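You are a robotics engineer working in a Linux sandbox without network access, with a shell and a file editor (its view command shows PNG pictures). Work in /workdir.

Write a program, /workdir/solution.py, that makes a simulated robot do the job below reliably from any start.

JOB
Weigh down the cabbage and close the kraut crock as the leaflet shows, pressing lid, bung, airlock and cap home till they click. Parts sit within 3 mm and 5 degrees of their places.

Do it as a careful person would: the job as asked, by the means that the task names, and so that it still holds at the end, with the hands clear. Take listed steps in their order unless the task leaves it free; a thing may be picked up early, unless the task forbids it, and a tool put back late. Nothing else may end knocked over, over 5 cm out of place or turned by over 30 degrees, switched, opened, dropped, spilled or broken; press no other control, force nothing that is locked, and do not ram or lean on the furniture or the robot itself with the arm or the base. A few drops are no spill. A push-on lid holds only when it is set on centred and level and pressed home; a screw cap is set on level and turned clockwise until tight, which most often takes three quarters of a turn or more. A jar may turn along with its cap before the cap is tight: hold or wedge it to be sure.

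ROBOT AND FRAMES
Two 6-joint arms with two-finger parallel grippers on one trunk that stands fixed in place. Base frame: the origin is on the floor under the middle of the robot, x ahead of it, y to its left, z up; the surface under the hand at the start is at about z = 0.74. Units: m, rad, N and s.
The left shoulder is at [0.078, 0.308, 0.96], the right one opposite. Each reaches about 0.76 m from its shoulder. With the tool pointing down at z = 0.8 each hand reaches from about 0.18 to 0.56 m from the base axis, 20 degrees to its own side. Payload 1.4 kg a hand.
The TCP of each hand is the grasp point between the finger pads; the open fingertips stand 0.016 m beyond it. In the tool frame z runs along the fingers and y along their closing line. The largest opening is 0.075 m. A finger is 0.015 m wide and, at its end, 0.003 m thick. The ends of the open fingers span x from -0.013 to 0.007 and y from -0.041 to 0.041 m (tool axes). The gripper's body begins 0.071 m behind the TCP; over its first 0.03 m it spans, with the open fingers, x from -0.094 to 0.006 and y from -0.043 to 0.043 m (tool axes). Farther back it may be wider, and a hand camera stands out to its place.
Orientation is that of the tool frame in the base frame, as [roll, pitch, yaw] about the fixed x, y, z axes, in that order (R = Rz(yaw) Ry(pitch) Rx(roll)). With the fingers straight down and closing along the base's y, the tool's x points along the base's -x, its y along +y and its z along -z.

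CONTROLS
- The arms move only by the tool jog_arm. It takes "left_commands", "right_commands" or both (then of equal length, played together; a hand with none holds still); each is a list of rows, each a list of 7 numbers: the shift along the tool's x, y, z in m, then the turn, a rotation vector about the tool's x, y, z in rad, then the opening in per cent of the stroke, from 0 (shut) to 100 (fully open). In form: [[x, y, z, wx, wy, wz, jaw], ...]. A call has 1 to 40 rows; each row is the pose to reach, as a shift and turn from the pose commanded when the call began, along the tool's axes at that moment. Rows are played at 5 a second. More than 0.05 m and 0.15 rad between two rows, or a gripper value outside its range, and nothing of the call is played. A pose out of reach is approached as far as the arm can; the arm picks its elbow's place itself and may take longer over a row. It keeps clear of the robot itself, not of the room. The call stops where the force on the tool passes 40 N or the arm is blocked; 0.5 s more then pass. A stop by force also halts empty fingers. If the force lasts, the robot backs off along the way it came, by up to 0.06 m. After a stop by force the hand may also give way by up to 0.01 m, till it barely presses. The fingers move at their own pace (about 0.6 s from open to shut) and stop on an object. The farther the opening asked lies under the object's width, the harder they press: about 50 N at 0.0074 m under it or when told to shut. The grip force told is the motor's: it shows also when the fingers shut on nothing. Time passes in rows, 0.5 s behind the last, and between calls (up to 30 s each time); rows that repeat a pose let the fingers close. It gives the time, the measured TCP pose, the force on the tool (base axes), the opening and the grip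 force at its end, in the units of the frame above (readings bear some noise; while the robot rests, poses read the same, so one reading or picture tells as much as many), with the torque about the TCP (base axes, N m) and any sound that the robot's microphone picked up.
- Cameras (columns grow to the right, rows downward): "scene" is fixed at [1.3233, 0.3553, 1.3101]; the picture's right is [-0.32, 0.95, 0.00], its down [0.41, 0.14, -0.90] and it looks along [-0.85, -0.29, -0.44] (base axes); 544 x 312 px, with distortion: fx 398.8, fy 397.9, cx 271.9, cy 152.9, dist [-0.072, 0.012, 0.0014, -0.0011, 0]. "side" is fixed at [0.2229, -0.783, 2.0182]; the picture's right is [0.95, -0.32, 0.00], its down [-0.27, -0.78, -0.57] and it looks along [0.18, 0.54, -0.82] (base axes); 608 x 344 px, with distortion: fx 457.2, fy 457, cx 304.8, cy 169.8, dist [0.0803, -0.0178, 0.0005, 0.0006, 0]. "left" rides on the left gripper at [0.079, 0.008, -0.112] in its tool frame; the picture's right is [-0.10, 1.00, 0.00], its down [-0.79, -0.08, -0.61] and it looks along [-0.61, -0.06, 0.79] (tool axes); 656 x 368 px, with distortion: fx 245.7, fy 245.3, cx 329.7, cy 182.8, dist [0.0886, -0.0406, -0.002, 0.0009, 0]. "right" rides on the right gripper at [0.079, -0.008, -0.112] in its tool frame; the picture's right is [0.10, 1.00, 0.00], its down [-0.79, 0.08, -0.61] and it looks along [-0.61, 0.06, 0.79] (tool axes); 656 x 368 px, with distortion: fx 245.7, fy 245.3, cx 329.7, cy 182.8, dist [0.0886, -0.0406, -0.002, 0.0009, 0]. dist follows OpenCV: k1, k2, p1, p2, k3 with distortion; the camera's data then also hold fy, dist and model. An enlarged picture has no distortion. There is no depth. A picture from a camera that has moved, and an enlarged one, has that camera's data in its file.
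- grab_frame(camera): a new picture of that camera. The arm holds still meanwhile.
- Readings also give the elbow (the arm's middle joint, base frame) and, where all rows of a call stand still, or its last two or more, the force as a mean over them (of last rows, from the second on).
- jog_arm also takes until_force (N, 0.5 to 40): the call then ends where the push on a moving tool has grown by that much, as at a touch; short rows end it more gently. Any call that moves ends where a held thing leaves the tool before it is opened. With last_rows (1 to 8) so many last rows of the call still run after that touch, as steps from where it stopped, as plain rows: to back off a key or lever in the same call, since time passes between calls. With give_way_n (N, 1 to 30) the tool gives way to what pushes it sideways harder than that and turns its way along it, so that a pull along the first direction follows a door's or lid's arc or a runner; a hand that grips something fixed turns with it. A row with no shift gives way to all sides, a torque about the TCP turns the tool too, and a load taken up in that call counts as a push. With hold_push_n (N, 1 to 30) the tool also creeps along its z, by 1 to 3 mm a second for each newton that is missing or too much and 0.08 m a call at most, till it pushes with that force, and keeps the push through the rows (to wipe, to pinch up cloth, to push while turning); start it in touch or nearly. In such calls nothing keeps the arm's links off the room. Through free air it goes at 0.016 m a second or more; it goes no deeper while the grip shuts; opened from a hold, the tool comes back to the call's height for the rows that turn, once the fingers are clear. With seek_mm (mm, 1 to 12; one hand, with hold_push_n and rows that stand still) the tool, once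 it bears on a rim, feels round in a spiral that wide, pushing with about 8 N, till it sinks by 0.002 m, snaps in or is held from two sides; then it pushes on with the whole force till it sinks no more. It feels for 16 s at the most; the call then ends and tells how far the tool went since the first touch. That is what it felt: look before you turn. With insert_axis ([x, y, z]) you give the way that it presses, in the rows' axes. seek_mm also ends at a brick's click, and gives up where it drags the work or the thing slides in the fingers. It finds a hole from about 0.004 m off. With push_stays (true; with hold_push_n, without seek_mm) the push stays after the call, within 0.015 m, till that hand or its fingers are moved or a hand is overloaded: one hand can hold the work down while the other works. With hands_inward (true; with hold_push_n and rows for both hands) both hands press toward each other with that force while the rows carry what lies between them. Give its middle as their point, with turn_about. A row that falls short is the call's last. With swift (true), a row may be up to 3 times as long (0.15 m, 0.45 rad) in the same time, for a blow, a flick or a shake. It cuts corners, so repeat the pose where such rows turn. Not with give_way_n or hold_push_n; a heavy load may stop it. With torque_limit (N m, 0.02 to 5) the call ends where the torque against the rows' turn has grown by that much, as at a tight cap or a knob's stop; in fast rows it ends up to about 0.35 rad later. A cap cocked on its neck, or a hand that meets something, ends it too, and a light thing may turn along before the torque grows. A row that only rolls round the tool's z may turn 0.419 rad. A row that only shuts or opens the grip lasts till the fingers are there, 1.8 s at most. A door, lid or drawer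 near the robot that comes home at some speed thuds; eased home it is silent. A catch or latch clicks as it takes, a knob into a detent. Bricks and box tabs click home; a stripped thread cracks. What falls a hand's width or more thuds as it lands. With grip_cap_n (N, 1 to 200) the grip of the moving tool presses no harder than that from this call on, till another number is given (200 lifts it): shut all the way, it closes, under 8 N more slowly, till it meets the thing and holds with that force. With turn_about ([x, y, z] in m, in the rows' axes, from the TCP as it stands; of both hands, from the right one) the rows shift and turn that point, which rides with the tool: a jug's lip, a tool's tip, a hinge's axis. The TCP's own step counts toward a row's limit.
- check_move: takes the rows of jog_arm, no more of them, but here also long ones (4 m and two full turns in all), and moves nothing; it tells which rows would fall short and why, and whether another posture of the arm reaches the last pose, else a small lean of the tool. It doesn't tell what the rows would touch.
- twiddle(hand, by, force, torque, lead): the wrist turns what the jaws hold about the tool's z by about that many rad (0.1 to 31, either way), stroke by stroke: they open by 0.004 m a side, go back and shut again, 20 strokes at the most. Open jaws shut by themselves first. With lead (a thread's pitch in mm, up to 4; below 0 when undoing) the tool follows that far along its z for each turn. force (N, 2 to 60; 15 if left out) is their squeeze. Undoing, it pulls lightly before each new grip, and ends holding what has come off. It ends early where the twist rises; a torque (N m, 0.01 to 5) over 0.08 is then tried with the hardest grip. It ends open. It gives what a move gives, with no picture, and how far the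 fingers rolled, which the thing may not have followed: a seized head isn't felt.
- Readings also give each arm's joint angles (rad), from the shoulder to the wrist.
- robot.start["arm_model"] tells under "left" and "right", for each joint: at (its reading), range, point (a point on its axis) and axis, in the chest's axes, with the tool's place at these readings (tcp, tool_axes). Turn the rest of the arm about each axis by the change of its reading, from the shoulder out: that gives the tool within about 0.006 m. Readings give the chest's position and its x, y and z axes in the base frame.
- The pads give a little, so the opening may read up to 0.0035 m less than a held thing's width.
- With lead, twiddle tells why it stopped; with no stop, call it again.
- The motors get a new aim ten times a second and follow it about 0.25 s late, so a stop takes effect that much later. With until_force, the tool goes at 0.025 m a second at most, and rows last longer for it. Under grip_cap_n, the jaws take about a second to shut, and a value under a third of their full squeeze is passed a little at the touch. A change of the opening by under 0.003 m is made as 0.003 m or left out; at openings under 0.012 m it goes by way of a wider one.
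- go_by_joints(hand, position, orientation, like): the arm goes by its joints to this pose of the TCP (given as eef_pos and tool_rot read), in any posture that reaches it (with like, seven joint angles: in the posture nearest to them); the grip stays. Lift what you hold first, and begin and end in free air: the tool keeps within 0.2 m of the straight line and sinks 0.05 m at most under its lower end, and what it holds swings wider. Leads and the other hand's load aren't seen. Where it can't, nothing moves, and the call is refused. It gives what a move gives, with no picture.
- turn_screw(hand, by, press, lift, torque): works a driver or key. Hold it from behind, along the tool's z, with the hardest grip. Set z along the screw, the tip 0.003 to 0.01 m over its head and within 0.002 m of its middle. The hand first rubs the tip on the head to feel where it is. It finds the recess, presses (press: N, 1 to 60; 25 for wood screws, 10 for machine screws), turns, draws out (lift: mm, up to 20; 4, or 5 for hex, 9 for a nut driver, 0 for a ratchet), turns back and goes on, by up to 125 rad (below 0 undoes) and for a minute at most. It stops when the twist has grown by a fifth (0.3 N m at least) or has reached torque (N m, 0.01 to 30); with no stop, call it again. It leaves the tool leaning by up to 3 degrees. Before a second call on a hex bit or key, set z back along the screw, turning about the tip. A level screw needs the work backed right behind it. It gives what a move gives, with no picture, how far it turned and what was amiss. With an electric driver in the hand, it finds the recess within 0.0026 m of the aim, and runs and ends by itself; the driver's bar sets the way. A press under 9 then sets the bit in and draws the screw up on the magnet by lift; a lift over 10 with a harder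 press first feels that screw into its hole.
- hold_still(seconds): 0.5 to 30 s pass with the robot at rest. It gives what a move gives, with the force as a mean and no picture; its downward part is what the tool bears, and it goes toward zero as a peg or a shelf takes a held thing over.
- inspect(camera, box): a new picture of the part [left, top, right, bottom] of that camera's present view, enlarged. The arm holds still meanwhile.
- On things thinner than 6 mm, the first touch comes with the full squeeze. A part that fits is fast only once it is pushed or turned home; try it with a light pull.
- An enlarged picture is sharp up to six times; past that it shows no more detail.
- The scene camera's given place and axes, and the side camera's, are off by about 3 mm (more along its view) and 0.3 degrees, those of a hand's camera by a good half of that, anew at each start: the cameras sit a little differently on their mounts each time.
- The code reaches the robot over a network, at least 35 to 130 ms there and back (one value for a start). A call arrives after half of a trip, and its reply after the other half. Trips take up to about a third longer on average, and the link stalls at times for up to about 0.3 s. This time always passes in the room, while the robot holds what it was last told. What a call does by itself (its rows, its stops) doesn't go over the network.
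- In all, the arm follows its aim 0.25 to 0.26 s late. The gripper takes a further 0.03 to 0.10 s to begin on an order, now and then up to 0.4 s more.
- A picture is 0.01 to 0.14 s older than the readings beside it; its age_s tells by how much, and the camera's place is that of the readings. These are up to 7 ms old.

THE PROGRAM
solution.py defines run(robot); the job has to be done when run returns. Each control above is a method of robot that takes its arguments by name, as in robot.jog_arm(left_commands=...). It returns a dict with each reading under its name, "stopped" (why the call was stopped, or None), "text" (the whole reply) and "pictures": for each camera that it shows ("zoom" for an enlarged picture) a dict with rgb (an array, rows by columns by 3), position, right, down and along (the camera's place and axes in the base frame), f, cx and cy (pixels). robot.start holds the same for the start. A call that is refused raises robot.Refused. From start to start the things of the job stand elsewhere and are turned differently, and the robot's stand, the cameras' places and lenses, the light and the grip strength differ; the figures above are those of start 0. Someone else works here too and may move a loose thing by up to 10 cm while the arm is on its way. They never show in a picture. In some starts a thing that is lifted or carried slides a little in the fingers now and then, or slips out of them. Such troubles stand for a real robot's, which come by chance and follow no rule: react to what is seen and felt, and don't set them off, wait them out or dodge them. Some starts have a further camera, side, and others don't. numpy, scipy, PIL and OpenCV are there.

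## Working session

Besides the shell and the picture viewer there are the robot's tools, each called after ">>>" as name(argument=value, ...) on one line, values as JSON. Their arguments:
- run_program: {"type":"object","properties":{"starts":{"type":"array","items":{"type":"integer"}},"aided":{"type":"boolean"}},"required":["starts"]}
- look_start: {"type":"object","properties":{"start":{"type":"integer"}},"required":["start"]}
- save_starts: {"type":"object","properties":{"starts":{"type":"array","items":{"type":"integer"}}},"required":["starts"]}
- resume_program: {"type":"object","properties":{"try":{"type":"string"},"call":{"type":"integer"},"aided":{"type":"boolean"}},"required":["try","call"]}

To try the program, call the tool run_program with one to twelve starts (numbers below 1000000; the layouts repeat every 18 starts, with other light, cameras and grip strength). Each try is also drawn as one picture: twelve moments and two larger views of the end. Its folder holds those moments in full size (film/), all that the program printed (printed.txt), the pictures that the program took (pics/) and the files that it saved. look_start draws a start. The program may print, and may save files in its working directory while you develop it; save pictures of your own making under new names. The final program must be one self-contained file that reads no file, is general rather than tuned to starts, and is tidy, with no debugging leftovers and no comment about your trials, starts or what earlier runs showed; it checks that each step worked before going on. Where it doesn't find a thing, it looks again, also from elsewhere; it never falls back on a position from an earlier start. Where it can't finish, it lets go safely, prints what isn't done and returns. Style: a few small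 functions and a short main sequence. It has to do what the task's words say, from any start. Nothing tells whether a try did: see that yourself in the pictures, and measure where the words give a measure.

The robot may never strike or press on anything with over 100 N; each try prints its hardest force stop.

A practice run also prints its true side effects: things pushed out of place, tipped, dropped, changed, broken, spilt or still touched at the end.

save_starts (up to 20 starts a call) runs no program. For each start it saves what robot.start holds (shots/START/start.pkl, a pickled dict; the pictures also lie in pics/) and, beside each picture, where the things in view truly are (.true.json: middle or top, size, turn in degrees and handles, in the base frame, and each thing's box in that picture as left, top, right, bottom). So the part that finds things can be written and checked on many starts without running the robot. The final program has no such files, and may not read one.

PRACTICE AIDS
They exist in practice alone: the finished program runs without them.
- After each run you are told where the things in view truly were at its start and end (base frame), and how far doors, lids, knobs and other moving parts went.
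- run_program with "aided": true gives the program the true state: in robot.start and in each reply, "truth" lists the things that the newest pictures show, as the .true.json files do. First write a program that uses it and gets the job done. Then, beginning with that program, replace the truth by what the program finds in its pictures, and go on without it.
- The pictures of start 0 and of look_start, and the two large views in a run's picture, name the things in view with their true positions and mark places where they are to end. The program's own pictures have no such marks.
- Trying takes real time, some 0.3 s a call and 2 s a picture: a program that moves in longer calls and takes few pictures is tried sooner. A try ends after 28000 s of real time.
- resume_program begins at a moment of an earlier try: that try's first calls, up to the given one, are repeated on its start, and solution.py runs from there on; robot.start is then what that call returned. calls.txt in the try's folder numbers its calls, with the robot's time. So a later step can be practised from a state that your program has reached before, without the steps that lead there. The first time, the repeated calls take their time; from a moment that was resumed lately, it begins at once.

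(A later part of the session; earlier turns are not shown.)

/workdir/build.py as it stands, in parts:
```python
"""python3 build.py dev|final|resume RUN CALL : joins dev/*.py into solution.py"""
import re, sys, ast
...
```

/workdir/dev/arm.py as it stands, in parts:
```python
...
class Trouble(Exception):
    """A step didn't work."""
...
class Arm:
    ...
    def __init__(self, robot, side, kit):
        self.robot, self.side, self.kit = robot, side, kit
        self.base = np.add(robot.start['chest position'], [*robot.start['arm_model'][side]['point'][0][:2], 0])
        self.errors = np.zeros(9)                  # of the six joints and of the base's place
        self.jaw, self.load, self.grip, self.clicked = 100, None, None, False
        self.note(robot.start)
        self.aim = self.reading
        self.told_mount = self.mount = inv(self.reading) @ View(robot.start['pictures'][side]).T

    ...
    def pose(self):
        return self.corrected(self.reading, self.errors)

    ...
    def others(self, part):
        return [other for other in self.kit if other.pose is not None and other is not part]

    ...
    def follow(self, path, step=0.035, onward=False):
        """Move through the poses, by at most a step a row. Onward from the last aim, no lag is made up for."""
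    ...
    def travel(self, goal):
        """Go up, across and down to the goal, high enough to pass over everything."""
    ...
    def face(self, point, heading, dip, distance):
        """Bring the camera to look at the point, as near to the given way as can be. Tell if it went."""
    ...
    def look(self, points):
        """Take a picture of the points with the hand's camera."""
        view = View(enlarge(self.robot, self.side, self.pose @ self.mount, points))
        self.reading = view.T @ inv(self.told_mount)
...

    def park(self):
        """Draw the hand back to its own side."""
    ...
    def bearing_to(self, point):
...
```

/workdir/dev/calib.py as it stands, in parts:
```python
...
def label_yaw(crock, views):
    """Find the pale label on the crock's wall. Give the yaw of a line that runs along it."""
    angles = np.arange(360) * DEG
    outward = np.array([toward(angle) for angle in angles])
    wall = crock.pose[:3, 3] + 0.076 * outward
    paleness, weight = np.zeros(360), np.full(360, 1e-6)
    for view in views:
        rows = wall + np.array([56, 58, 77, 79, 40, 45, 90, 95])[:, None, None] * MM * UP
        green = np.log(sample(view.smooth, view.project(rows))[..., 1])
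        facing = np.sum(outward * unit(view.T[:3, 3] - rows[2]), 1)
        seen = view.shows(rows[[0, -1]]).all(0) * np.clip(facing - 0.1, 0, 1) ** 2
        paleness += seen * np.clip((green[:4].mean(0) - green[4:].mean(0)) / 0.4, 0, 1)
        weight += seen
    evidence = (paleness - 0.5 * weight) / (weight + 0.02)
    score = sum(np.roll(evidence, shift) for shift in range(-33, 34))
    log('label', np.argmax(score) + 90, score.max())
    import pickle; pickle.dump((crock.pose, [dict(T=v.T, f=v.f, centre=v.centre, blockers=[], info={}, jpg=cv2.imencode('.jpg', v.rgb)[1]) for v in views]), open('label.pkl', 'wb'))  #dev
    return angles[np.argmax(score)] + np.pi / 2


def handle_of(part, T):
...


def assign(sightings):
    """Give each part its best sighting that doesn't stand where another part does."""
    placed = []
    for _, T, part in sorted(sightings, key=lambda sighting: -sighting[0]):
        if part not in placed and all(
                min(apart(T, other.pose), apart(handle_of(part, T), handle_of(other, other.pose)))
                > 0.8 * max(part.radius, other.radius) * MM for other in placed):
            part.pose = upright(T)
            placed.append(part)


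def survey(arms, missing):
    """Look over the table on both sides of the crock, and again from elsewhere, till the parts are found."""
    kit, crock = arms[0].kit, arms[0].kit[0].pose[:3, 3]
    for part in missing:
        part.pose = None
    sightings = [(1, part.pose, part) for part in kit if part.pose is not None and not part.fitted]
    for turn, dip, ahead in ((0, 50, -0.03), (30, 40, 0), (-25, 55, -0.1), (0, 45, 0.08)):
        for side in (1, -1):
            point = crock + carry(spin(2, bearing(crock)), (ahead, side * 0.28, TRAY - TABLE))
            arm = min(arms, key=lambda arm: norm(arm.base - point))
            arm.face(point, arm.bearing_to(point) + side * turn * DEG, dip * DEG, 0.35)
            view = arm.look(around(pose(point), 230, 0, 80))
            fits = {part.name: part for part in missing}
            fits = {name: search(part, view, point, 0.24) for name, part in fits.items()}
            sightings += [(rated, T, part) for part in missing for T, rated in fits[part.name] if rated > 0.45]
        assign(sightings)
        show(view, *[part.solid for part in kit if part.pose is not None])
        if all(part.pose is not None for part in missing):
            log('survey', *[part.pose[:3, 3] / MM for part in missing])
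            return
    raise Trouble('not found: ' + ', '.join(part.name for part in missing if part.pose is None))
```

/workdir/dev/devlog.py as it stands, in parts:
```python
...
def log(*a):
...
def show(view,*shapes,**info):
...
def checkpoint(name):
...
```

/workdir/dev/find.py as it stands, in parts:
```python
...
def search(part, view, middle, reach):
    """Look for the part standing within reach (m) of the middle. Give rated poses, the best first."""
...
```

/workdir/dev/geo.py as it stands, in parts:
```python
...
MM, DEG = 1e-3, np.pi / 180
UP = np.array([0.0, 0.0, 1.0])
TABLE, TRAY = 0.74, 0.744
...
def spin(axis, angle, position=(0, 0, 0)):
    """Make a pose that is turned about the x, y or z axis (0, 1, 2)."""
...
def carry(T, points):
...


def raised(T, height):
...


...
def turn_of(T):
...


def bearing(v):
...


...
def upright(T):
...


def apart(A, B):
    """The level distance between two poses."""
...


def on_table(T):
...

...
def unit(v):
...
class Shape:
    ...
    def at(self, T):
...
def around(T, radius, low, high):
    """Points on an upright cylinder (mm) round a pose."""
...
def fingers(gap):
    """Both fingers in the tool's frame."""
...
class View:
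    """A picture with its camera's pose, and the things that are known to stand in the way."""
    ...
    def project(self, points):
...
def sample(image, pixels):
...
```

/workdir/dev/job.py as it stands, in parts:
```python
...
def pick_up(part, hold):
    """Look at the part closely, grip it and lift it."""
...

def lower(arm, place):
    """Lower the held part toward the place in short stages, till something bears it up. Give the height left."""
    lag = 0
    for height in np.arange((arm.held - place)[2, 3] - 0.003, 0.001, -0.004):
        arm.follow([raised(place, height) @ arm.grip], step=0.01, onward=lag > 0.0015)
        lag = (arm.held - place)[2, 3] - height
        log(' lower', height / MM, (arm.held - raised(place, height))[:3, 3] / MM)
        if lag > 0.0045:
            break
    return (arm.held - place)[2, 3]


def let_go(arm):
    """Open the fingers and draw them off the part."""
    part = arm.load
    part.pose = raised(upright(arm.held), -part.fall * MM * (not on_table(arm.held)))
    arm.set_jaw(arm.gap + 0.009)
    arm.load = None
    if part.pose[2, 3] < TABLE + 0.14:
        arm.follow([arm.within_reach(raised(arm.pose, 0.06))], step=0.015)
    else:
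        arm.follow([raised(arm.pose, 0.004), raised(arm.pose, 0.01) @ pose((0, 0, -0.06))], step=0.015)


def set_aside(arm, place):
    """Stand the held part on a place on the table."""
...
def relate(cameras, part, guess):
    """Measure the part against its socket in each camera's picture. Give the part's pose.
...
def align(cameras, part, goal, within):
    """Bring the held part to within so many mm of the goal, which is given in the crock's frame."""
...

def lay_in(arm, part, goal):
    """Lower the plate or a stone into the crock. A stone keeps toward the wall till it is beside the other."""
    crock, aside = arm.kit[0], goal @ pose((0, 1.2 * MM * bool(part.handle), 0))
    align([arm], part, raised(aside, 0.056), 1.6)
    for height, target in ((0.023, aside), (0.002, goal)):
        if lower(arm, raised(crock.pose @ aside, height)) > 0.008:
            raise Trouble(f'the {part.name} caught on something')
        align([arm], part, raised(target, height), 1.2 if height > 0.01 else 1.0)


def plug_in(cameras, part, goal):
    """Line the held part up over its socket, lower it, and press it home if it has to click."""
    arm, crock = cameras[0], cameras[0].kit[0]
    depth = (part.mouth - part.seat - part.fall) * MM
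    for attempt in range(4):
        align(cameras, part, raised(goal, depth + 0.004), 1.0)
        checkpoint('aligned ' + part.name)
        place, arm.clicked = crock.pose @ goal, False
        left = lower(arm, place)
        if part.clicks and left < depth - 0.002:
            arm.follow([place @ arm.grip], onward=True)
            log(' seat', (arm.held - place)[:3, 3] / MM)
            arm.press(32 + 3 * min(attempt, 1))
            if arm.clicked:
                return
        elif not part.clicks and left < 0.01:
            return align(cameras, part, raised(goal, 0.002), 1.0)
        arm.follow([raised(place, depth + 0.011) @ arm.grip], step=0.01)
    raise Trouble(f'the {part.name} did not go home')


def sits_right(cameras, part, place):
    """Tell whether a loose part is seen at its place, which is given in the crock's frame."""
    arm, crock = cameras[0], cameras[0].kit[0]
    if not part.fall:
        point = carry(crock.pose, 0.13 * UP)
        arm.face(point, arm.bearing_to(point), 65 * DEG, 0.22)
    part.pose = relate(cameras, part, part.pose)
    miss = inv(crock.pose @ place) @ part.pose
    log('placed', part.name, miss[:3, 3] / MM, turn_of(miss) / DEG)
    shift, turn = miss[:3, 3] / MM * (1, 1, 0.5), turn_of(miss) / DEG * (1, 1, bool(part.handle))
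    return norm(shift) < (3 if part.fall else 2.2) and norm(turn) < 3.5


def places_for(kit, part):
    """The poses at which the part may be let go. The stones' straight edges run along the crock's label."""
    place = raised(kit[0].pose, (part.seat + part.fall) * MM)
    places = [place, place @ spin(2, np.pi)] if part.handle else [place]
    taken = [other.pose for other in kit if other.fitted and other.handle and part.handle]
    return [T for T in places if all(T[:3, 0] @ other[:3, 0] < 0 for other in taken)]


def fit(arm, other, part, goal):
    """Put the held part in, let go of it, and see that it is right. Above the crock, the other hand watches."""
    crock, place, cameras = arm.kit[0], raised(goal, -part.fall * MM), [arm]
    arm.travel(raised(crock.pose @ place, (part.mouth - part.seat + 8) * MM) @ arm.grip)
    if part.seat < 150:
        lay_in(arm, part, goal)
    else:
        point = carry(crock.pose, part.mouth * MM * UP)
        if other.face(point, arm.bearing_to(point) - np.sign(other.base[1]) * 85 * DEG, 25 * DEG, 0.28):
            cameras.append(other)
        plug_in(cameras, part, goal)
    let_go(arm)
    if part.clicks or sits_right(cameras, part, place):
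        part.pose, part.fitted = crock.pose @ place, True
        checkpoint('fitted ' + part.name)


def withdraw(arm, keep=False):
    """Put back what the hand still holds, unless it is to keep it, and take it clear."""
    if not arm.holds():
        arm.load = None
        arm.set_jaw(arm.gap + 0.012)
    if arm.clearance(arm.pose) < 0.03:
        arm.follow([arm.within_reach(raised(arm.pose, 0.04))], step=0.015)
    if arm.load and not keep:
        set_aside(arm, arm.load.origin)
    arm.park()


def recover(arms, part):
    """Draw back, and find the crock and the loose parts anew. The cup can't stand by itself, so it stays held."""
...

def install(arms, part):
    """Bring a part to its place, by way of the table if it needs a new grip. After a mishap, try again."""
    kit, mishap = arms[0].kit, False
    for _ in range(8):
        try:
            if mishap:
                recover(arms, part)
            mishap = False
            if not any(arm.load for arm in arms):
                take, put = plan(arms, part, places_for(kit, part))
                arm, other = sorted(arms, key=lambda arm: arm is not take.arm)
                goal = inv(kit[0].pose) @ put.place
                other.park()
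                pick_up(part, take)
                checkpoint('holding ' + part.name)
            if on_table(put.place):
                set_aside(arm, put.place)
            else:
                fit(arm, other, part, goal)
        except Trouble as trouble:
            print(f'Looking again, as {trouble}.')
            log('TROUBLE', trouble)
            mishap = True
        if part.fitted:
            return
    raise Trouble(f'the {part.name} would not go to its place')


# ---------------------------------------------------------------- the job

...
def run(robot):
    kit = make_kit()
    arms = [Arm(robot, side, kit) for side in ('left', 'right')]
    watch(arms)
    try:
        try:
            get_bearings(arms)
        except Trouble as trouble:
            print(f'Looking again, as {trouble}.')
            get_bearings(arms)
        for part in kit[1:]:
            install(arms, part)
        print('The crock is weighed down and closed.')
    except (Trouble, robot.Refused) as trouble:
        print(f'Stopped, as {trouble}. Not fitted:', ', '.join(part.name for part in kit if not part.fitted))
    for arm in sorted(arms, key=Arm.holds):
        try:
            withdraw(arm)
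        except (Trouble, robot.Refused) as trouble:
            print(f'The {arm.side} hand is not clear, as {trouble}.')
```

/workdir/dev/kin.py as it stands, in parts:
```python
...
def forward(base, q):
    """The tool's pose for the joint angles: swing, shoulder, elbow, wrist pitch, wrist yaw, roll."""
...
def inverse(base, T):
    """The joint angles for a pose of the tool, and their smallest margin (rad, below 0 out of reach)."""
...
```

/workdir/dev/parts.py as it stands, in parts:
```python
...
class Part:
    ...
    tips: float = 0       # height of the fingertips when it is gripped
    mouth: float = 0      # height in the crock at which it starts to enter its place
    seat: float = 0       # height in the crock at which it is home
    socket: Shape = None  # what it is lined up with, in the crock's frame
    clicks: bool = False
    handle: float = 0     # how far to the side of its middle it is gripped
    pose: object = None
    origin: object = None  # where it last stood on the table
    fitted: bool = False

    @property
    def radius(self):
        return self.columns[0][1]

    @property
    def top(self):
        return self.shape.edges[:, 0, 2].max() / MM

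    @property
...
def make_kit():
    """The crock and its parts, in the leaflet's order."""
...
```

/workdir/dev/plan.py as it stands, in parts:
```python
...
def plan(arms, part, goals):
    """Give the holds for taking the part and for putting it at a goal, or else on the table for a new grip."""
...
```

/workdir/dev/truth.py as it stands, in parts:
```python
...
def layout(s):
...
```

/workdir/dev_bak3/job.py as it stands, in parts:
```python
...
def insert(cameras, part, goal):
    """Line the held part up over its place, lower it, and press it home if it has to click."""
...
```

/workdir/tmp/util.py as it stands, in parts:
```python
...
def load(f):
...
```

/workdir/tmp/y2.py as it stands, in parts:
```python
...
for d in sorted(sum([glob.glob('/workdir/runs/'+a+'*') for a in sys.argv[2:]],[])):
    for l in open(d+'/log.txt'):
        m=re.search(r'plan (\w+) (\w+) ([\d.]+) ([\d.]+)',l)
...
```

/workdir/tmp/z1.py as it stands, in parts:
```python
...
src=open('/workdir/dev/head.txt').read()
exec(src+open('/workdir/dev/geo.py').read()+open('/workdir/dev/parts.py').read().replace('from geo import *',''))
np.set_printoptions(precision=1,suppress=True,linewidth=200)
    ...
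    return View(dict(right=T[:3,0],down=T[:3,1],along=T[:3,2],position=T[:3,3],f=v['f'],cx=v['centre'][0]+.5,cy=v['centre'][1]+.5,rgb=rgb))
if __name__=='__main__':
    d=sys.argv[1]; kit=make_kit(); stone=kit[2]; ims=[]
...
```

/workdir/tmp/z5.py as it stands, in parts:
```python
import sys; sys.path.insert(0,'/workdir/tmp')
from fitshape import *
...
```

```bash
cd /workdir && cat > tmp/z6.py <<'E'
import sys; sys.path.insert(0,'/workdir/tmp')
from fitshape import *
import glob,truth,re,json,builtins,time
from find import *
from kin import *
from multiprocessing import Pool
builtins.log=lambda *a:None
def one(d):
    s=int(d.split('start')[1]); L=truth.layout(s); kit=make_kit(); out=[]
    calls=[int(m) for m in re.findall(r'\[(\d+)\] survey',open(d+'/log.txt').read())]
    cp=pickle.load(open(f'{d}/cp_{calls[0]}.pkl','rb')); crock=cp['kit'][0][0][:3,3]
    for c in calls[:1]+(calls[1:2] if s in(63,75) else []):
      for k,side in ((c-2,0),(c,1)):
        f=glob.glob(f'{d}/pics/{k:03d}_*.json')
        if not f: continue
        j=json.load(open(f[0])); j['rgb']=cv2.imread(f[0].replace('.json','.png'))[...,::-1]
        w=View(j); A=cp['arms'][side]; reading=w.T@inv(A['told_mount'])
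        hand=forward(A['base']+A['errors'][6:],inverse(A['base'],reading)[0]+A['errors'][:6])
        w.T=hand@A['mount']; w.blockers=[fingers(0.075).at(hand)]
        point=crock+carry(spin(2,bearing(crock)),(-.03,(1-2*side)*.28,TRAY-TABLE))
        for part in kit[1:2]+kit[3:]:
            for T,r in search(part,w,point,.24):
                ok=min(apart(T,L[n]) for n in L if n.startswith(part.name))<.025
                if r>.3: out.append((part.name,ok,r,s,k,side,(T[:2,3]*1000).round()))
    return out
if __name__=='__main__':
    ds=sorted(glob.glob('/workdir/runs/02[78]_*'))
    with Pool(4) as p: R=sum(p.map(one,ds),[])
    pickle.dump(R,open('/workdir/tmp/z6.pkl','wb'))
    for n in 'plate stone lid bung cup bell cap'.split():
        best={}
        for r in R:
            if r[0]==n and r[1]: key=(r[3],r[4],tuple((r[6]/60).round()) if n=='stone' else 0); best[key]=max(best.get(key,0),r[2])
        print(n,'true',np.sort(list(best.values())).round(2).tolist())
        print('   false',[(round(float(r[2]),2),r[3],r[5],r[6].tolist()) for r in sorted(R,key=lambda r:-r[2]) if r[0]==n and not r[1]][:6])
E
ls runs/028_start75/pics | sed -n 36,44p; nproc; time OMP_NUM_THREADS=1 python3 tmp/z6.py
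```

```text
033_zoom.png
035_zoom.json
035_zoom.png
038_zoom.json
038_zoom.png
040_zoom.json
040_zoom.png
043_zoom.json
043_zoom.png
2
plate true []
   false [(0.31, 79, 1, [480.0, 139.0])]
stone true []
   false [(0.57, 69, 0, [482.0, 417.0]), (0.49, 63, 0, [690.0, 611.0]), (0.45, 69, 0, [452.0, 475.0]), (0.44, 63, 0, [715.0, 605.0]), (0.43, 63, 0, [771.0, 575.0]), (0.41, 57, 0, [416.0, 429.0])]
lid true []
   false [(0.36, 63, 0, [717.0, 614.0]), (0.36, 69, 0, [626.0, 605.0]), (0.36, 57, 0, [468.0, 467.0]), (0.35, 79, 1, [490.0, 365.0]), (0.34, 57, 0, [489.0, 467.0]), (0.34, 69, 0, [669.0, 599.0])]
bung true []
   false [(0.43, 79, 1, [361.0, 110.0])]
cup true []
   false [(0.34, 79, 1, [806.0, 145.0]), (0.31, 57, 0, [371.0, 181.0])]
bell true []
   false []
cap true []
   false [(0.55, 79, 1, [495.0, 12.0])]
real	0m32.021s
user	0m56.225s
sys	0m0.277s
```

```bash
cd /workdir && awk '/fitted plate/{p=1} /placed stone/{print; exit} p' runs/028_start71/log.txt | grep -v -E 'socket|settle|lower' | cut -c1-120; grep -B12 -A8 TROUBLE runs/028_start74/log.txt | cut -c1-150;  grep -B5 -A5 TROUBLE runs/028_start64/log.txt | cut -c1-150
```

```text
[100] checkpoint fitted plate
[100] plan stone left 10.0 0.012 8.9 [333.7 -52.  741.5]
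[102] sight stone [-0.4  0.5 -0.9] [-0.4  0.1  0.1] 0.800 0.074
[104] sight stone [0.  2.1 0.4] [-0.3  0.1  0.2] 0.754 0.071
[107] grip stone 11.8 [-0.2  1.1 -0.1]
[109] sight stone [-1.   0.2  1.2] [-0.8 -0.2 -0.3] 0.781 0.070
[109] checkpoint holding stone
[122] plan stone right 45.0 0.040 6.3 [561.8 -54.6 850.5]
[125] sight stone [ 0.4  1.8 -0.4] [ 0.2 -0.3  0.1] 0.578 0.046
[127] sight stone [-0.8  0.7  0.4] [-0.1 -0.2 -1.5] 0.671 0.125
[130] grip stone 39.5 [-0.7  0.1 -0. ]
[132] sight stone [-0.8  0.7  0.5] [ 0.2  0.3 -0.3] 0.618 0.133
[132] checkpoint holding stone
[134]  part [-0.2 -0.3  0.3] [-0.2  0.4 -0.1] 0.706
[134]  miss [ 1.2 -7.2  4.7] [-1.   0.2  0. ]
[136]  part [-0.3 -0.2 -0.7] [-0.   0.  -0.1] 0.720
[136]  miss [0.6 1.3 1.7] [ 0.3 -0.1 -0.3]
[139]  part [ 0.4 -0.2  0.6] [ 0.1 -0.  -0. ] 0.710
[139]  miss [ 0.1 -0.8 -1.1] [-0.2  0.1  0. ]
[147]  part [-0.1  0.   0.1] [-0.  -0.1  0.1] 0.767
[147]  miss [0.1 0.7 7.7] [0.3 0.  0.2]
[149]  part [-0.6 -0.4 -0.1] [0.2 0.1 0.4] 0.746
[149]  miss [ 1.2  1.  -0.4] [0.2 0.1 0.4]
[151]  part [-0.   0.2  0.1] [-0.1  0.1 -0.3] 0.743
[151]  miss [ 0.5  0.8 -0.6] [ 0.1  0.  -0.3]
[157]  part [-0.4 -0.6  0.2] [ 0.  -0.3 -0.1] 0.766
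[157]  miss [-1.9  1.1  1.2] [ 0.2 -0.  -0. ]
[160]  part [-0.6 -0.5  0.5] [-0.1  0.8  0.1] 0.870
[160]  miss [-1.3 -1.  -0.9] [-0.5 -0.   0.1]
[162]  part [-0.4 -0.1  0.2] [0.  0.3 0.3] 0.846
[162]  miss [ 0.4 -0.9 -0.1] [-0.7 -0.1  0.4]
[164]  part [-0.4 -0.1  0.2] [0.1 0.2 0.3] 0.853
[164]  miss [ 1.2 -0.7  0.3] [-0.4 -0.   0.5]
[166]  part [-0.2 -0.2  0.1] [0.  0.  0.1] 0.842
[166]  miss [1.4 0.3 0.2] [0.3 0.1 0.5]
[169]  part [-0.1 -0.1  0. ] [0.  0.3 0.2] 0.816
[169]  miss [0.6 0.2 0.7] [-0.2  0.1  0.1]
[173]  part [-0.2  1.5 -3.3] [-0.4  0.  -3.4] 0.714
[173] placed stone [-0.9  0.3 -0.6] [-0.1 -0.4 -3.3]
[167]  miss [0.3 0.3 0.4] [-0.1 -0.4 -1.3]
[168]  settle 0 [-0.1 -0.9  0.1]
[169]  socket left [-0.4 -1.6 -0. ] [-0.  -0.1 -0. ] 0.817
[169]  part [ 0.3  0.  -0.4] [-0.1  0.1 -0.1] 0.709
[169]  miss [-0.7  0.4 -0.2] [-0.4 -0.3 -0.3]
[173]  socket left [ 1.3  1.7 -0.6] [-0.1 -0.2  0.1] 0.811
[173]  part [-0.8 -0.6 -2.8] [0.4 0.6 1.9] 0.760
[173] placed stone [ 0.  -0.3 -1. ] [-0.6  0.3  1.6]
[173] checkpoint fitted stone
[173] plan lid right 40.0 0.042 6.0 [567.4  11.7 892.1]
[176] sight lid [ 5.3 -0.2 -1.6] [-0.2 -0.1  0.5] 0.830 0.009
[178] sight lid [2.6 9.3 2.1] [0.1 0.  0.4] 0.154 0.106
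[178] TROUBLE the lid is not where it should be
[178] checkpoint recovering
[185] spot [566.6  10.8 739.3] 0.698 0.828 0.043
[186] crock shift [-0.8 -0.9 -1.1]
[190] survey [ 693.7 -287.3  745. ] [ 544.6 -177.3  744.7] [ 538.  -245.8  743.7] [ 547.3 -315.6  744.3] [ 591.8 -369.8  744.1]
[190] plan lid right 40.0 0.042 5.9 [567.4  11.7 892.1]
[193] sight lid [ 9.4 -3.1 -3.5] [-0.3  0.   0.1] 0.824 0.014
[195] sight lid [3.6 2.9 1.3] [-0.3 -0.1  0. ] 0.803 0.005
[197]  settle 0 [-0.2 -0.4  0.7]
[116] plan stone left 40.0 0.040 6.7 [528.   61.5 849.8]
[118] sight stone [-2.8  0.7 -1.2] [ 0.5  0.2 -2.2] 0.630 0.020
[120] sight stone [ 0.5 -0.3  0.7] [0.8 0.2 0. ] 0.581 0.029
[122]  settle 0 [ 0.3 -0.3  0.5]
[123] grip stone 39.4 [ 0.1 -0.6 -1.5]
[124] TROUBLE the left arm stopped in row 5 (left hand): the held thing left the tool; the commanded pose is now the measured one
[124] checkpoint recovering
[130] spot [528.9  62.8 740. ] 0.667 0.808 0.093
[131] crock shift [ 0.9  1.2 -0.8]
[135] survey [510.6 375.9 742.9] [ 640.7 -220.2  745. ] [ 511.7 -163.1  743.6] [ 508.7 -232.9  742.3] [ 542.4 -288.6  744. ] [ 569.4 -353.5  743.7]
[135] plan stone left 40.0 0.040 6.6 [528.   61.5 849.8]
```

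```bash
cd /workdir && sed -i 's/{k:03d}_\*.json/{k+1:03d}_*.json/' tmp/z6.py && time OMP_NUM_THREADS=1 python3 tmp/z6.py
```

```text
plate true [0.8]
   false [(0.81, 73, 0, [613.0, 238.0]), (0.55, 66, 0, [729.0, 263.0])]
stone true []
   false [(0.48, 59, 0, [717.0, 566.0]), (0.47, 57, 1, [812.0, -73.0]), (0.47, 73, 0, [687.0, -42.0]), (0.45, 59, 1, [667.0, 9.0]), (0.45, 74, 1, [687.0, 34.0]), (0.44, 55, 0, [697.0, -56.0])]
lid true []
   false [(0.41, 74, 0, [638.0, 527.0]), (0.4, 74, 0, [546.0, 531.0]), (0.4, 74, 0, [470.0, 501.0]), (0.38, 65, 1, [883.0, -130.0]), (0.36, 67, 0, [497.0, 493.0]), (0.36, 72, 1, [835.0, -163.0])]
bung true []
   false [(0.37, 65, 0, [766.0, 117.0]), (0.35, 59, 0, [644.0, 65.0]), (0.35, 72, 0, [668.0, 146.0]), (0.34, 72, 0, [670.0, 147.0]), (0.3, 67, 0, [768.0, 542.0])]
cup true []
   false [(0.36, 67, 0, [383.0, 188.0]), (0.35, 64, 0, [390.0, 465.0]), (0.34, 65, 0, [768.0, 133.0]), (0.34, 70, 0, [393.0, 169.0]), (0.33, 64, 0, [402.0, 448.0]), (0.32, 75, 0, [361.0, 178.0])]
bell true []
   false [(0.33, 72, 0, [438.0, 520.0])]
cap true []
   false [(0.67, 70, 0, [568.0, 590.0]), (0.63, 65, 0, [471.0, 607.0]), (0.52, 71, 0, [461.0, 400.0]), (0.48, 65, 0, [551.0, 592.0]), (0.46, 63, 0, [668.0, 602.0])]
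real	1m34.049s
user	2m52.520s
sys	0m0.667s
```

```bash
cd /workdir && ls runs/028_start75/pics | grep json | head -30 | tr '\n' ' '; grep -n inspect runs/028_start75/calls.txt | head -30 | cut -d: -f2 | cut -d' ' -f1 | tr '\n' ' '; grep -m1 survey runs/028_start75/log.txt
```

```text
000_left.json 000_right.json 000_scene.json 000_side.json 001_zoom.json 002_zoom.json 003_zoom.json 004_zoom.json 008_zoom.json 011_zoom.json 013_zoom.json 016_zoom.json 018_zoom.json 021_zoom.json 023_zoom.json 028_zoom.json 030_zoom.json 033_zoom.json 035_zoom.json 038_zoom.json 040_zoom.json 043_zoom.json 047_zoom.json 050_zoom.json 054_zoom.json 057_zoom.json 064_zoom.json 067_zoom.json 070_zoom.json 079_zoom.json 1 2 3 4 7 9 11 13 15 17 19 22 24 26 28 30 32 34 37 39 42 44 50 52 55 63 66 68 74 76 [39] survey [662.1 262.3 743.2] [511.  318.9 741.4] [509.5 208.  741.6] [ 655.9 -261.2  744. ] [ 528.1 -215.8  743.6] [ 521.  -285.6  742.5] [ 530.1 -356.   743.5] [ 574.5 -411.1  743.4]
```

```bash
cd /workdir && python3 - <<'E'
s=open('tmp/z6.py').read()
s=s.replace("f=glob.glob(f'{d}/pics/{k+1:03d}_*.json')","ins=[int(l.split()[0]) for l in open(d+'/calls.txt') if 'inspect' in l]; zs=sorted(glob.glob(f'{d}/pics/*_zoom.json')); f=[zs[ins.index(k)]] if k in ins and len(zs)>ins.index(k) else []")
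open('tmp/z6.py','w').write(s)
E
time OMP_NUM_THREADS=1 python3 tmp/z6.py
```

```text
plate true [0.6, 0.72, 0.73, 0.79, 0.8, 0.82, 0.82, 0.83, 0.83, 0.83, 0.84, 0.85, 0.85, 0.85, 0.86, 0.87, 0.87, 0.87]
   false []
stone true [0.6, 0.67, 0.67, 0.68, 0.69, 0.7, 0.7, 0.71, 0.71, 0.72, 0.72, 0.73, 0.73, 0.73, 0.74, 0.74, 0.75, 0.75, 0.75, 0.75, 0.76, 0.76, 0.76, 0.76, 0.77, 0.77, 0.77, 0.77, 0.78, 0.78, 0.78, 0.79, 0.79, 0.8, 0.81, 0.82]
   false [(0.53, 73, 1, [767.0, -98.0]), (0.53, 63, 0, [679.0, 132.0]), (0.52, 75, 0, [749.0, 98.0]), (0.51, 57, 1, [791.0, -122.0]), (0.51, 72, 1, [741.0, -155.0]), (0.51, 63, 0, [679.0, 132.0])]
lid true [0.61, 0.61, 0.64, 0.64, 0.65, 0.65, 0.69, 0.69, 0.71, 0.71, 0.71, 0.72, 0.72, 0.72, 0.72, 0.72, 0.73, 0.73]
   false [(0.67, 76, 1, [637.0, -261.0]), (0.44, 57, 0, [670.0, 250.0]), (0.42, 71, 0, [858.0, 49.0]), (0.41, 63, 0, [674.0, 304.0]), (0.41, 75, 0, [665.0, 249.0]), (0.4, 75, 0, [666.0, 248.0])]
bung true [0.52, 0.74, 0.74, 0.75, 0.75, 0.77, 0.77, 0.77, 0.77, 0.78, 0.78, 0.79, 0.8, 0.8, 0.81, 0.81, 0.81, 0.82, 0.86]
   false [(0.5, 79, 1, [394.0, 135.0]), (0.32, 73, 0, [731.0, 207.0]), (0.31, 73, 1, [752.0, -55.0]), (0.31, 73, 0, [485.0, 37.0])]
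cup true [0.47, 0.51, 0.53, 0.53, 0.55, 0.55, 0.55, 0.55, 0.56, 0.58, 0.59, 0.59, 0.59, 0.6, 0.61, 0.61, 0.63, 0.66, 0.69]
   false [(0.41, 66, 1, [426.0, -577.0]), (0.4, 65, 0, [761.0, 80.0]), (0.4, 73, 1, [430.0, -564.0]), (0.39, 55, 1, [427.0, -573.0]), (0.36, 79, 1, [432.0, 380.0]), (0.33, 79, 1, [433.0, 90.0])]
bell true [0.66, 0.79, 0.82, 0.83, 0.83, 0.83, 0.84, 0.84, 0.84, 0.85, 0.85, 0.85, 0.86, 0.86, 0.86, 0.87, 0.87, 0.87, 0.9]
   false [(0.39, 79, 1, [478.0, 54.0])]
cap true [0.53, 0.59, 0.74, 0.83, 0.83, 0.84, 0.86, 0.86, 0.87, 0.87, 0.87, 0.87, 0.88, 0.89, 0.9, 0.9, 0.93, 0.94, 0.94]
   false [(0.46, 79, 0, [-96.0, 860.0]), (0.46, 79, 1, [538.0, 38.0]), (0.42, 73, 1, [696.0, -273.0]), (0.42, 57, 1, [689.0, -259.0]), (0.41, 69, 1, [686.0, -229.0]), (0.41, 76, 1, [663.0, -259.0])]
real	2m59.934s
user	5m27.237s
sys	0m0.728s
```

```bash
cd /workdir && grep -h 'placed bell' runs/02[5-8]*/log.txt | sed 's/.*bell \[//; s/\].*//' | awk '{printf "%.1f ", sqrt($1*$1+$2*$2)}'; echo; python3 - <<'E'
def sub(f,a,b):
    s=open(f).read(); assert s.count(a)==1,(f,a,s.count(a)); open(f,'w').write(s.replace(a,b))
def between(f,a,b,new):
    s=open(f).read(); i=s.index(a); j=s.index(b,i) if b else len(s); open(f,'w').write(s[:i]+new+s[j:])
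sub('dev/calib.py',"""[56, 58, 77, 79, 40, 45, 90, 95])[:, None, None] * MM * UP
        green = np.log(sample(view.smooth, view.project(rows))[..., 1])
        facing = np.sum(outward * unit(view.T[:3, 3] - rows[2]), 1)
""","""[58, 60, 75, 77, 44, 48, 87, 91])[:, None, None] * MM * UP
        blue = np.log(sample(view.smooth, view.project(rows))[..., 2])
        facing = np.sum(outward * unit(view.T[:3, 3] - rows[2]), 1).clip(0)
""")
sub('dev/calib.py',"np.clip((green[:4].mean(0) - green[4:].mean(0)) / 0.4, 0, 1)","np.clip((blue[:4].mean(0) - blue[4:].mean(0)) / (0.1 + 0.4 * facing), 0, 1)")
between('dev/calib.py','def assign(',None,'''def assign(sightings):
    """Give each part its best sighting that doesn't stand where another part does. Give their ratings."""
    ratings = {}
    for rated, T, part in sorted(sightings, key=lambda sighting: -sighting[0]):
        if part not in ratings and all(
                min(apart(T, other.pose), apart(handle_of(part, T), handle_of(other, other.pose)))
                > 0.8 * max(part.radius, other.radius) * MM for other in ratings):
            part.pose, ratings[part] = upright(T), rated
    return ratings


def survey(arms, missing):
    """Look over the table beside and before the crock, and again from elsewhere till the parts are surely found."""
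    crock, doubtful = arms[0].kit[0], missing
    for part in missing:
        part.pose = None
    sightings = [(1, part.pose, part) for part in arms[0].kit if part.pose is not None and not part.fitted]
    for turn, dip, ahead in ((0, 50, -0.03), (30, 40, 0), (-25, 55, -0.1), (0, 45, 0.08)):
        for offset in ((ahead, 0.28), (ahead, -0.28), (-0.12, 0)):
            point = carry(spin(2, bearing(crock.pose[:3, 3]), crock.pose[:3, 3]), (*offset, TRAY - TABLE))
            arm = min(arms, key=lambda arm: norm(arm.base - point))
            arm.face(point, arm.bearing_to(point) + np.sign(offset[1]) * turn * DEG, dip * DEG, 0.35)
            view = arm.look(around(pose(point), 230, 0, 80))
            view.blockers += [crock.solid]
            sought = {part.name: part for part in doubtful}
            fits = {name: search(part, view, point, 0.24) for name, part in sought.items()}
            sightings += [(rated, T, part) for part in missing for T, rated in fits.get(part.name, []) if rated > 0.45]
            ratings = assign(sightings)
            doubtful = [part for part in missing if ratings.get(part, 0) < 0.55]
            show(view, *[part.solid for part in arms[0].kit if part.pose is not None and not part.fitted])
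            log('survey', *[f'{part.name} {ratings[part]:.2f} {part.pose[:3, 3] / MM}' for part in missing if part in ratings])
            if not doubtful:
                return
    if any(part.pose is None for part in missing):
        raise Trouble('not found: ' + ', '.join(part.name for part in missing if part.pose is None))
''')
sub('dev/parts.py',"""    fitted: bool = False
""","""    fitted: bool = False
    tries: int = 0
""")
between('dev/job.py','def lower(','def let_go','''def lower(arm, place):
    """Lower the held part toward the place in short stages. If something bears it up, give the height left."""
    lag = 0
    for height in np.arange((arm.held - place)[2, 3] - 0.003, 0.001, -0.004):
        arm.follow([raised(place, height) @ arm.grip], step=0.01, onward=lag > 0.0015)
        lag = (arm.held - place)[2, 3] - height
        log(' lower', height / MM, (arm.held - raised(place, height))[:3, 3] / MM)
        if lag > 0.0045:
            return height + lag
    return 0


''')
between('dev/job.py','def lay_in(','def plug_in','''def lay_in(arm, part, goal):
    """Lower the plate or a stone into the crock. A stone keeps toward the wall till it is beside the other."""
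    crock, aside = arm.kit[0], goal @ pose((0, 1.8 * MM * bool(part.handle), 0))
    for above, below, within in ((0.056, 0.023, 1.6), (0.023, 0.002, 1.2)):
        for _ in range(3):
            align([arm], part, raised(aside, above), within)
            if not lower(arm, raised(crock.pose @ aside, below)):
                break
        else:
            raise Trouble(f'the {part.name} caught on something')
    align([arm], part, raised(goal, 0.002), 1.0)


''')
between('dev/job.py','def sits_right(','def withdraw','''def sits_right(cameras, part, place):
    """Tell whether a loose part is seen at its place, which is given in the crock's frame."""
    part.pose = relate(cameras, part, part.pose)
    miss = inv(cameras[0].kit[0].pose @ place) @ part.pose
    log('placed', part.name, miss[:3, 3] / MM, turn_of(miss) / DEG)
    shift, turn = miss[:3, 3] / MM * (1, 1, 0.5), turn_of(miss) / DEG * (1, 1, bool(part.handle))
    return norm(shift) < (3 if part.fall else 2.2) and norm(turn) < 2.8


def stones_beside(kit, part):
    return [other for other in kit if part.handle and other.handle and other.fitted and other is not part]


def places_for(kit, part):
    """The poses at which the part may be let go. The stones' straight edges run along the crock's label."""
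    place = raised(kit[0].pose, (part.seat + part.fall) * MM)
    places = [place @ spin(2, turn) @ pose((0, 0.4 * MM, 0)) for turn in (0, np.pi)] if part.handle else [place]
    return [T for T in places if all(T[:3, 0] @ other.pose[:3, 0] < 0 for other in stones_beside(kit, part))]


def fit(arm, other, part, goal):
    """Put the held part in, let go of it, and see that it is right. Above the crock, the other hand watches."""
    crock, place, cameras = arm.kit[0], raised(goal, -part.fall * MM), [arm]
    arm.travel(raised(crock.pose @ place, (part.mouth - part.seat + 8) * MM) @ arm.grip)
    point = carry(crock.pose, (0.13 if part.seat < 150 else part.mouth * MM) * UP)
    if part.seat < 150:
        lay_in(arm, part, goal)
        let_go(arm)
        arm.face(point, arm.bearing_to(point), 65 * DEG, 0.22)
    else:
        if other.face(point, arm.bearing_to(point) - np.sign(other.base[1]) * 85 * DEG, 25 * DEG, 0.28):
            cameras.append(other)
        plug_in(cameras, part, goal)
        let_go(arm)
    for laid, place in [(part, place)] + [(stone, spin(2, np.pi) @ place) for stone in stones_beside(arm.kit, part)]:
        laid.fitted = laid.clicks or sits_right(cameras, laid, place)
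        if laid.fitted:
            laid.pose = crock.pose @ place
    checkpoint('fitted ' + part.name)


''')
between('dev/job.py','def install(','# ---------------------------------------------------------------- the job','''def assemble(arms):
    """Bring each part to its place, by way of the table if it needs a new grip. After a mishap, try again."""
    kit, mishap = arms[0].kit, False
    while part := next((part for part in kit if not part.fitted), None):
        part.tries += 1
        if part.tries > 8:
            raise Trouble(f'the {part.name} would not go to its place')
        try:
            if mishap:
                recover(arms, part)
            mishap = False
            if not any(arm.load for arm in arms):
                take, put = plan(arms, part, places_for(kit, part))
                arm, other = sorted(arms, key=lambda arm: arm is not take.arm)
                goal = inv(kit[0].pose) @ put.place
                other.park()
                pick_up(part, take)
                checkpoint('holding ' + part.name)
            if on_table(put.place):
                set_aside(arm, put.place)
            else:
                fit(arm, other, part, goal)
        except Trouble as trouble:
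            print(f'Looking again, as {trouble}.')
            log('TROUBLE', trouble)
            mishap = True


''')
sub('dev/job.py',"""        for part in kit[1:]:
            install(arms, part)
""","""        assemble(arms)
""")
sub('build.py',"""        for part in kit[1:]:
            if not part.fitted: install(arms, part)
""","""        assemble(arms)
""")
E
grep -n "def relate" -A42 dev/job.py | grep -n -E "fitted|others|load"; cat runs/028_start75/calls.txt | sed -n 176,182p
```

```text
0.7 0.6 1.0 1.4 1.8 0.7 2.0 1.2 0.8 0.8 0.7 0.3 0.9 1.0 0.4 1.1 0.6 0.9 0.6 1.7 0.5 1.2 0.8 0.3 0.6 0.7 1.0 1.6 1.3 0.4 1.7 
23:107-            guess = guess if arm.load else part.pose
26:110-        view.blockers += [other.solid for other in arm.kit if other.fitted]
34:118-    behind_wall = arm.load and level < 0.14
176 278.5 s inspect
177 280.1 s jog_arm
178 281.2 s jog_arm
179 282.3 s jog_arm
180 283.5 s jog_arm
181 285.0 s jog_arm
182 289.9 s jog_arm
```

```bash
cd /workdir && python3 - <<'E'
def sub(f,a,b):
    s=open(f).read(); assert s.count(a)==1,(f,a,s.count(a)); open(f,'w').write(s.replace(a,b))
sub('dev/job.py',"[other.solid for other in arm.kit if other.fitted]","[other.solid for other in arm.others(part) if other.fitted]")
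sub('dev/job.py',"""    return [other for other in kit if part.handle and other.handle and other.fitted and other is not part]""",
"""    return [other for other in kit if part.handle and other.handle and other is not part and not on_table(other.pose)]""")
E
python3 build.py resume 028_start75 179 'recover(arms, kit[3])'; ls shots/75 2>/dev/null
```

```text
1175 lines
```

>>> save_starts(starts=[75,63])

```text
shots/75: start.pkl, pics/000_scene.true.json, pics/000_right.true.json, pics/000_left.true.json, pics/000_side.true.json
shots/63: start.pkl, pics/000_scene.true.json, pics/000_right.true.json, pics/000_left.true.json, pics/000_side.true.json
```

>>> resume_program(try="028_start75", call=179)

```text
start 75: the program ran to its end; ended at 692 s after 245 calls; force stops 0; side effects: none; picture: runs/030_start75/film.png
truly, at the start (base frame, m): kraut crock middle [0.54, 0.022, 0.82], turned 37.0 degrees; brine plate middle [0.675, 0.265, 0.762], turned -90.0 degrees; stone weight middle [0.52, 0.351, 0.761], turned 0.0 degrees; stone weight middle [0.52, 0.241, 0.761], turned 0.0 degrees; airlock bell middle [0.54, -0.35, 0.767], turned -90.0 degrees; crock lid middle [0.669, -0.255, 0.762], turned 81.0 degrees; bung middle [0.54, -0.21, 0.758], turned -90.0 degrees; airlock cup middle [0.53, -0.28, 0.783], turned -90.0 degrees; dust cap middle [0.585, -0.405, 0.752], turned -90.0 degrees; crock weights tray middle [0.605, 0.305, 0.747], turned -90.0 degrees
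truly, at the end (base frame, m): kraut crock middle [0.54, 0.022, 0.82], turned 37.0 degrees; brine plate middle [0.54, 0.022, 0.863], turned -117.0 degrees; stone weight middle [0.522, 0.046, 0.866], turned 36.0 degrees; stone weight middle [0.559, -0.002, 0.866], turned -144.0 degrees; airlock bell middle [0.541, 0.022, 0.968], turned -45.0 degrees; crock lid middle [0.54, 0.022, 0.909], turned 131.0 degrees; bung middle [0.54, 0.022, 0.927], turned -69.0 degrees; airlock cup middle [0.54, 0.022, 0.958], turned -57.0 degrees; dust cap middle [0.54, 0.022, 0.994], turned -45.0 degrees; airlock parts tray middle [0.605, -0.305, 0.751], turned -90.0 degrees
```

```bash
cd /workdir; grep -v -E 'lower|settle|socket|press|  part|  miss' runs/030_start75/log.txt | cut -c1-220 | head -30; ls runs | tail -3; wc -l solution.py
```

```text
[179] checkpoint recovering
[197] spot [532.3  17.9 739.6] 0.739 0.858 0.132
[198] crock shift [ 0.7 -1.3 -1.9]
[200] survey
[202] survey lid 0.66 [ 654.4 -262.6  745. ] bung 0.75 [ 526.1 -217.1  745.4] cup 0.55 [ 519.7 -286.2  743.7] bell 0.83 [ 528.4 -356.2  745. ] cap 0.87 [ 572.4 -410.8  745.2]
[204] survey stone 0.66 [314.2  40.  742.8] lid 0.66 [ 654.4 -262.6  745. ] bung 0.75 [ 526.1 -217.1  745.4] cup 0.55 [ 519.7 -286.2  743.7] bell 0.83 [ 528.4 -356.2  745. ] cap 0.87 [ 572.4 -410.8  745.2]
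[206] survey stone 0.66 [314.2  40.  742.8] lid 0.66 [ 654.4 -262.6  745. ] bung 0.75 [ 526.1 -217.1  745.4] cup 0.55 [ 519.7 -286.2  743.7] bell 0.83 [ 528.4 -356.2  745. ] cap 0.87 [ 572.4 -410.8  745.2]
[208] survey stone 0.66 [314.2  40.  742.8] lid 0.66 [ 654.4 -262.6  745. ] bung 0.75 [ 526.1 -217.1  745.4] cup 0.55 [ 520.  -284.5  743.9] bell 0.83 [ 528.4 -356.2  745. ] cap 0.87 [ 572.4 -410.8  745.2]
[208] plan stone right 40.0 0.012 4.4 [531.9  18.9 850.9]
[211] sight stone [ 1.1  1.4 -2.4] [ 0.1  0.5 -1.9] 0.721 0.076
[213] sight stone [ 0.9 -1.1 -0.3] [ 0.2  0.3 -0.2] 0.695 0.084
[216] grip stone 11.5 [ 0.6 -0.3 -0.5]
[218] sight stone [-0.2 -0.3  0.7] [-0.3 -0.  -0.4] 0.626 0.094
[218] checkpoint holding stone
[249] placed stone [-1.1 -0.2 -0.4] [-1.  -0.4  0. ]
[250] placed stone [-1.2 -1.2  0.1] [-1.   0.4  0.3]
[250] checkpoint fitted stone
[250] plan lid right 45.0 0.042 6.1 [532.3  19.  891.5]
[252] sight lid [ 3.8  0.6 -1.1] [-0.4 -0.1 -0. ] 0.823 0.010
[254] sight lid [-0.2 -0.7  0.3] [-0.4 -0.1  0.2] 0.844 0.007
[257] grip lid 41.2 [-0.1  0.6  0.7]
[259] sight lid [0.6 0.6 1. ] [-0.5 -0.2 -0. ] 0.818 0.010
[259] checkpoint holding lid
[266] checkpoint aligned lid
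[270]  seat [-0.3  1.2  1. ]
[276] checkpoint fitted lid
[276] plan bung right 50.0 0.032 5.5 [532.8  17.1 914.2]
[279] sight bung [ 3.2  0.3 -1.9] [-0.1  0.  -0.1] 0.801 0.074
[281] sight bung [0.1 0.8 0. ] [-0.  -0.1  1. ] 0.779 0.090
[285] grip bung 26.0 [ 0.9  0.1 -0.1]
028_start74
028_start75
030_start75
1175 solution.py
```

```bash
cd /workdir && python3 build.py final && awk 'length>120{print FNR": "length}' solution.py; python3 build.py dev
```

```text
1125 lines
1167 lines
```

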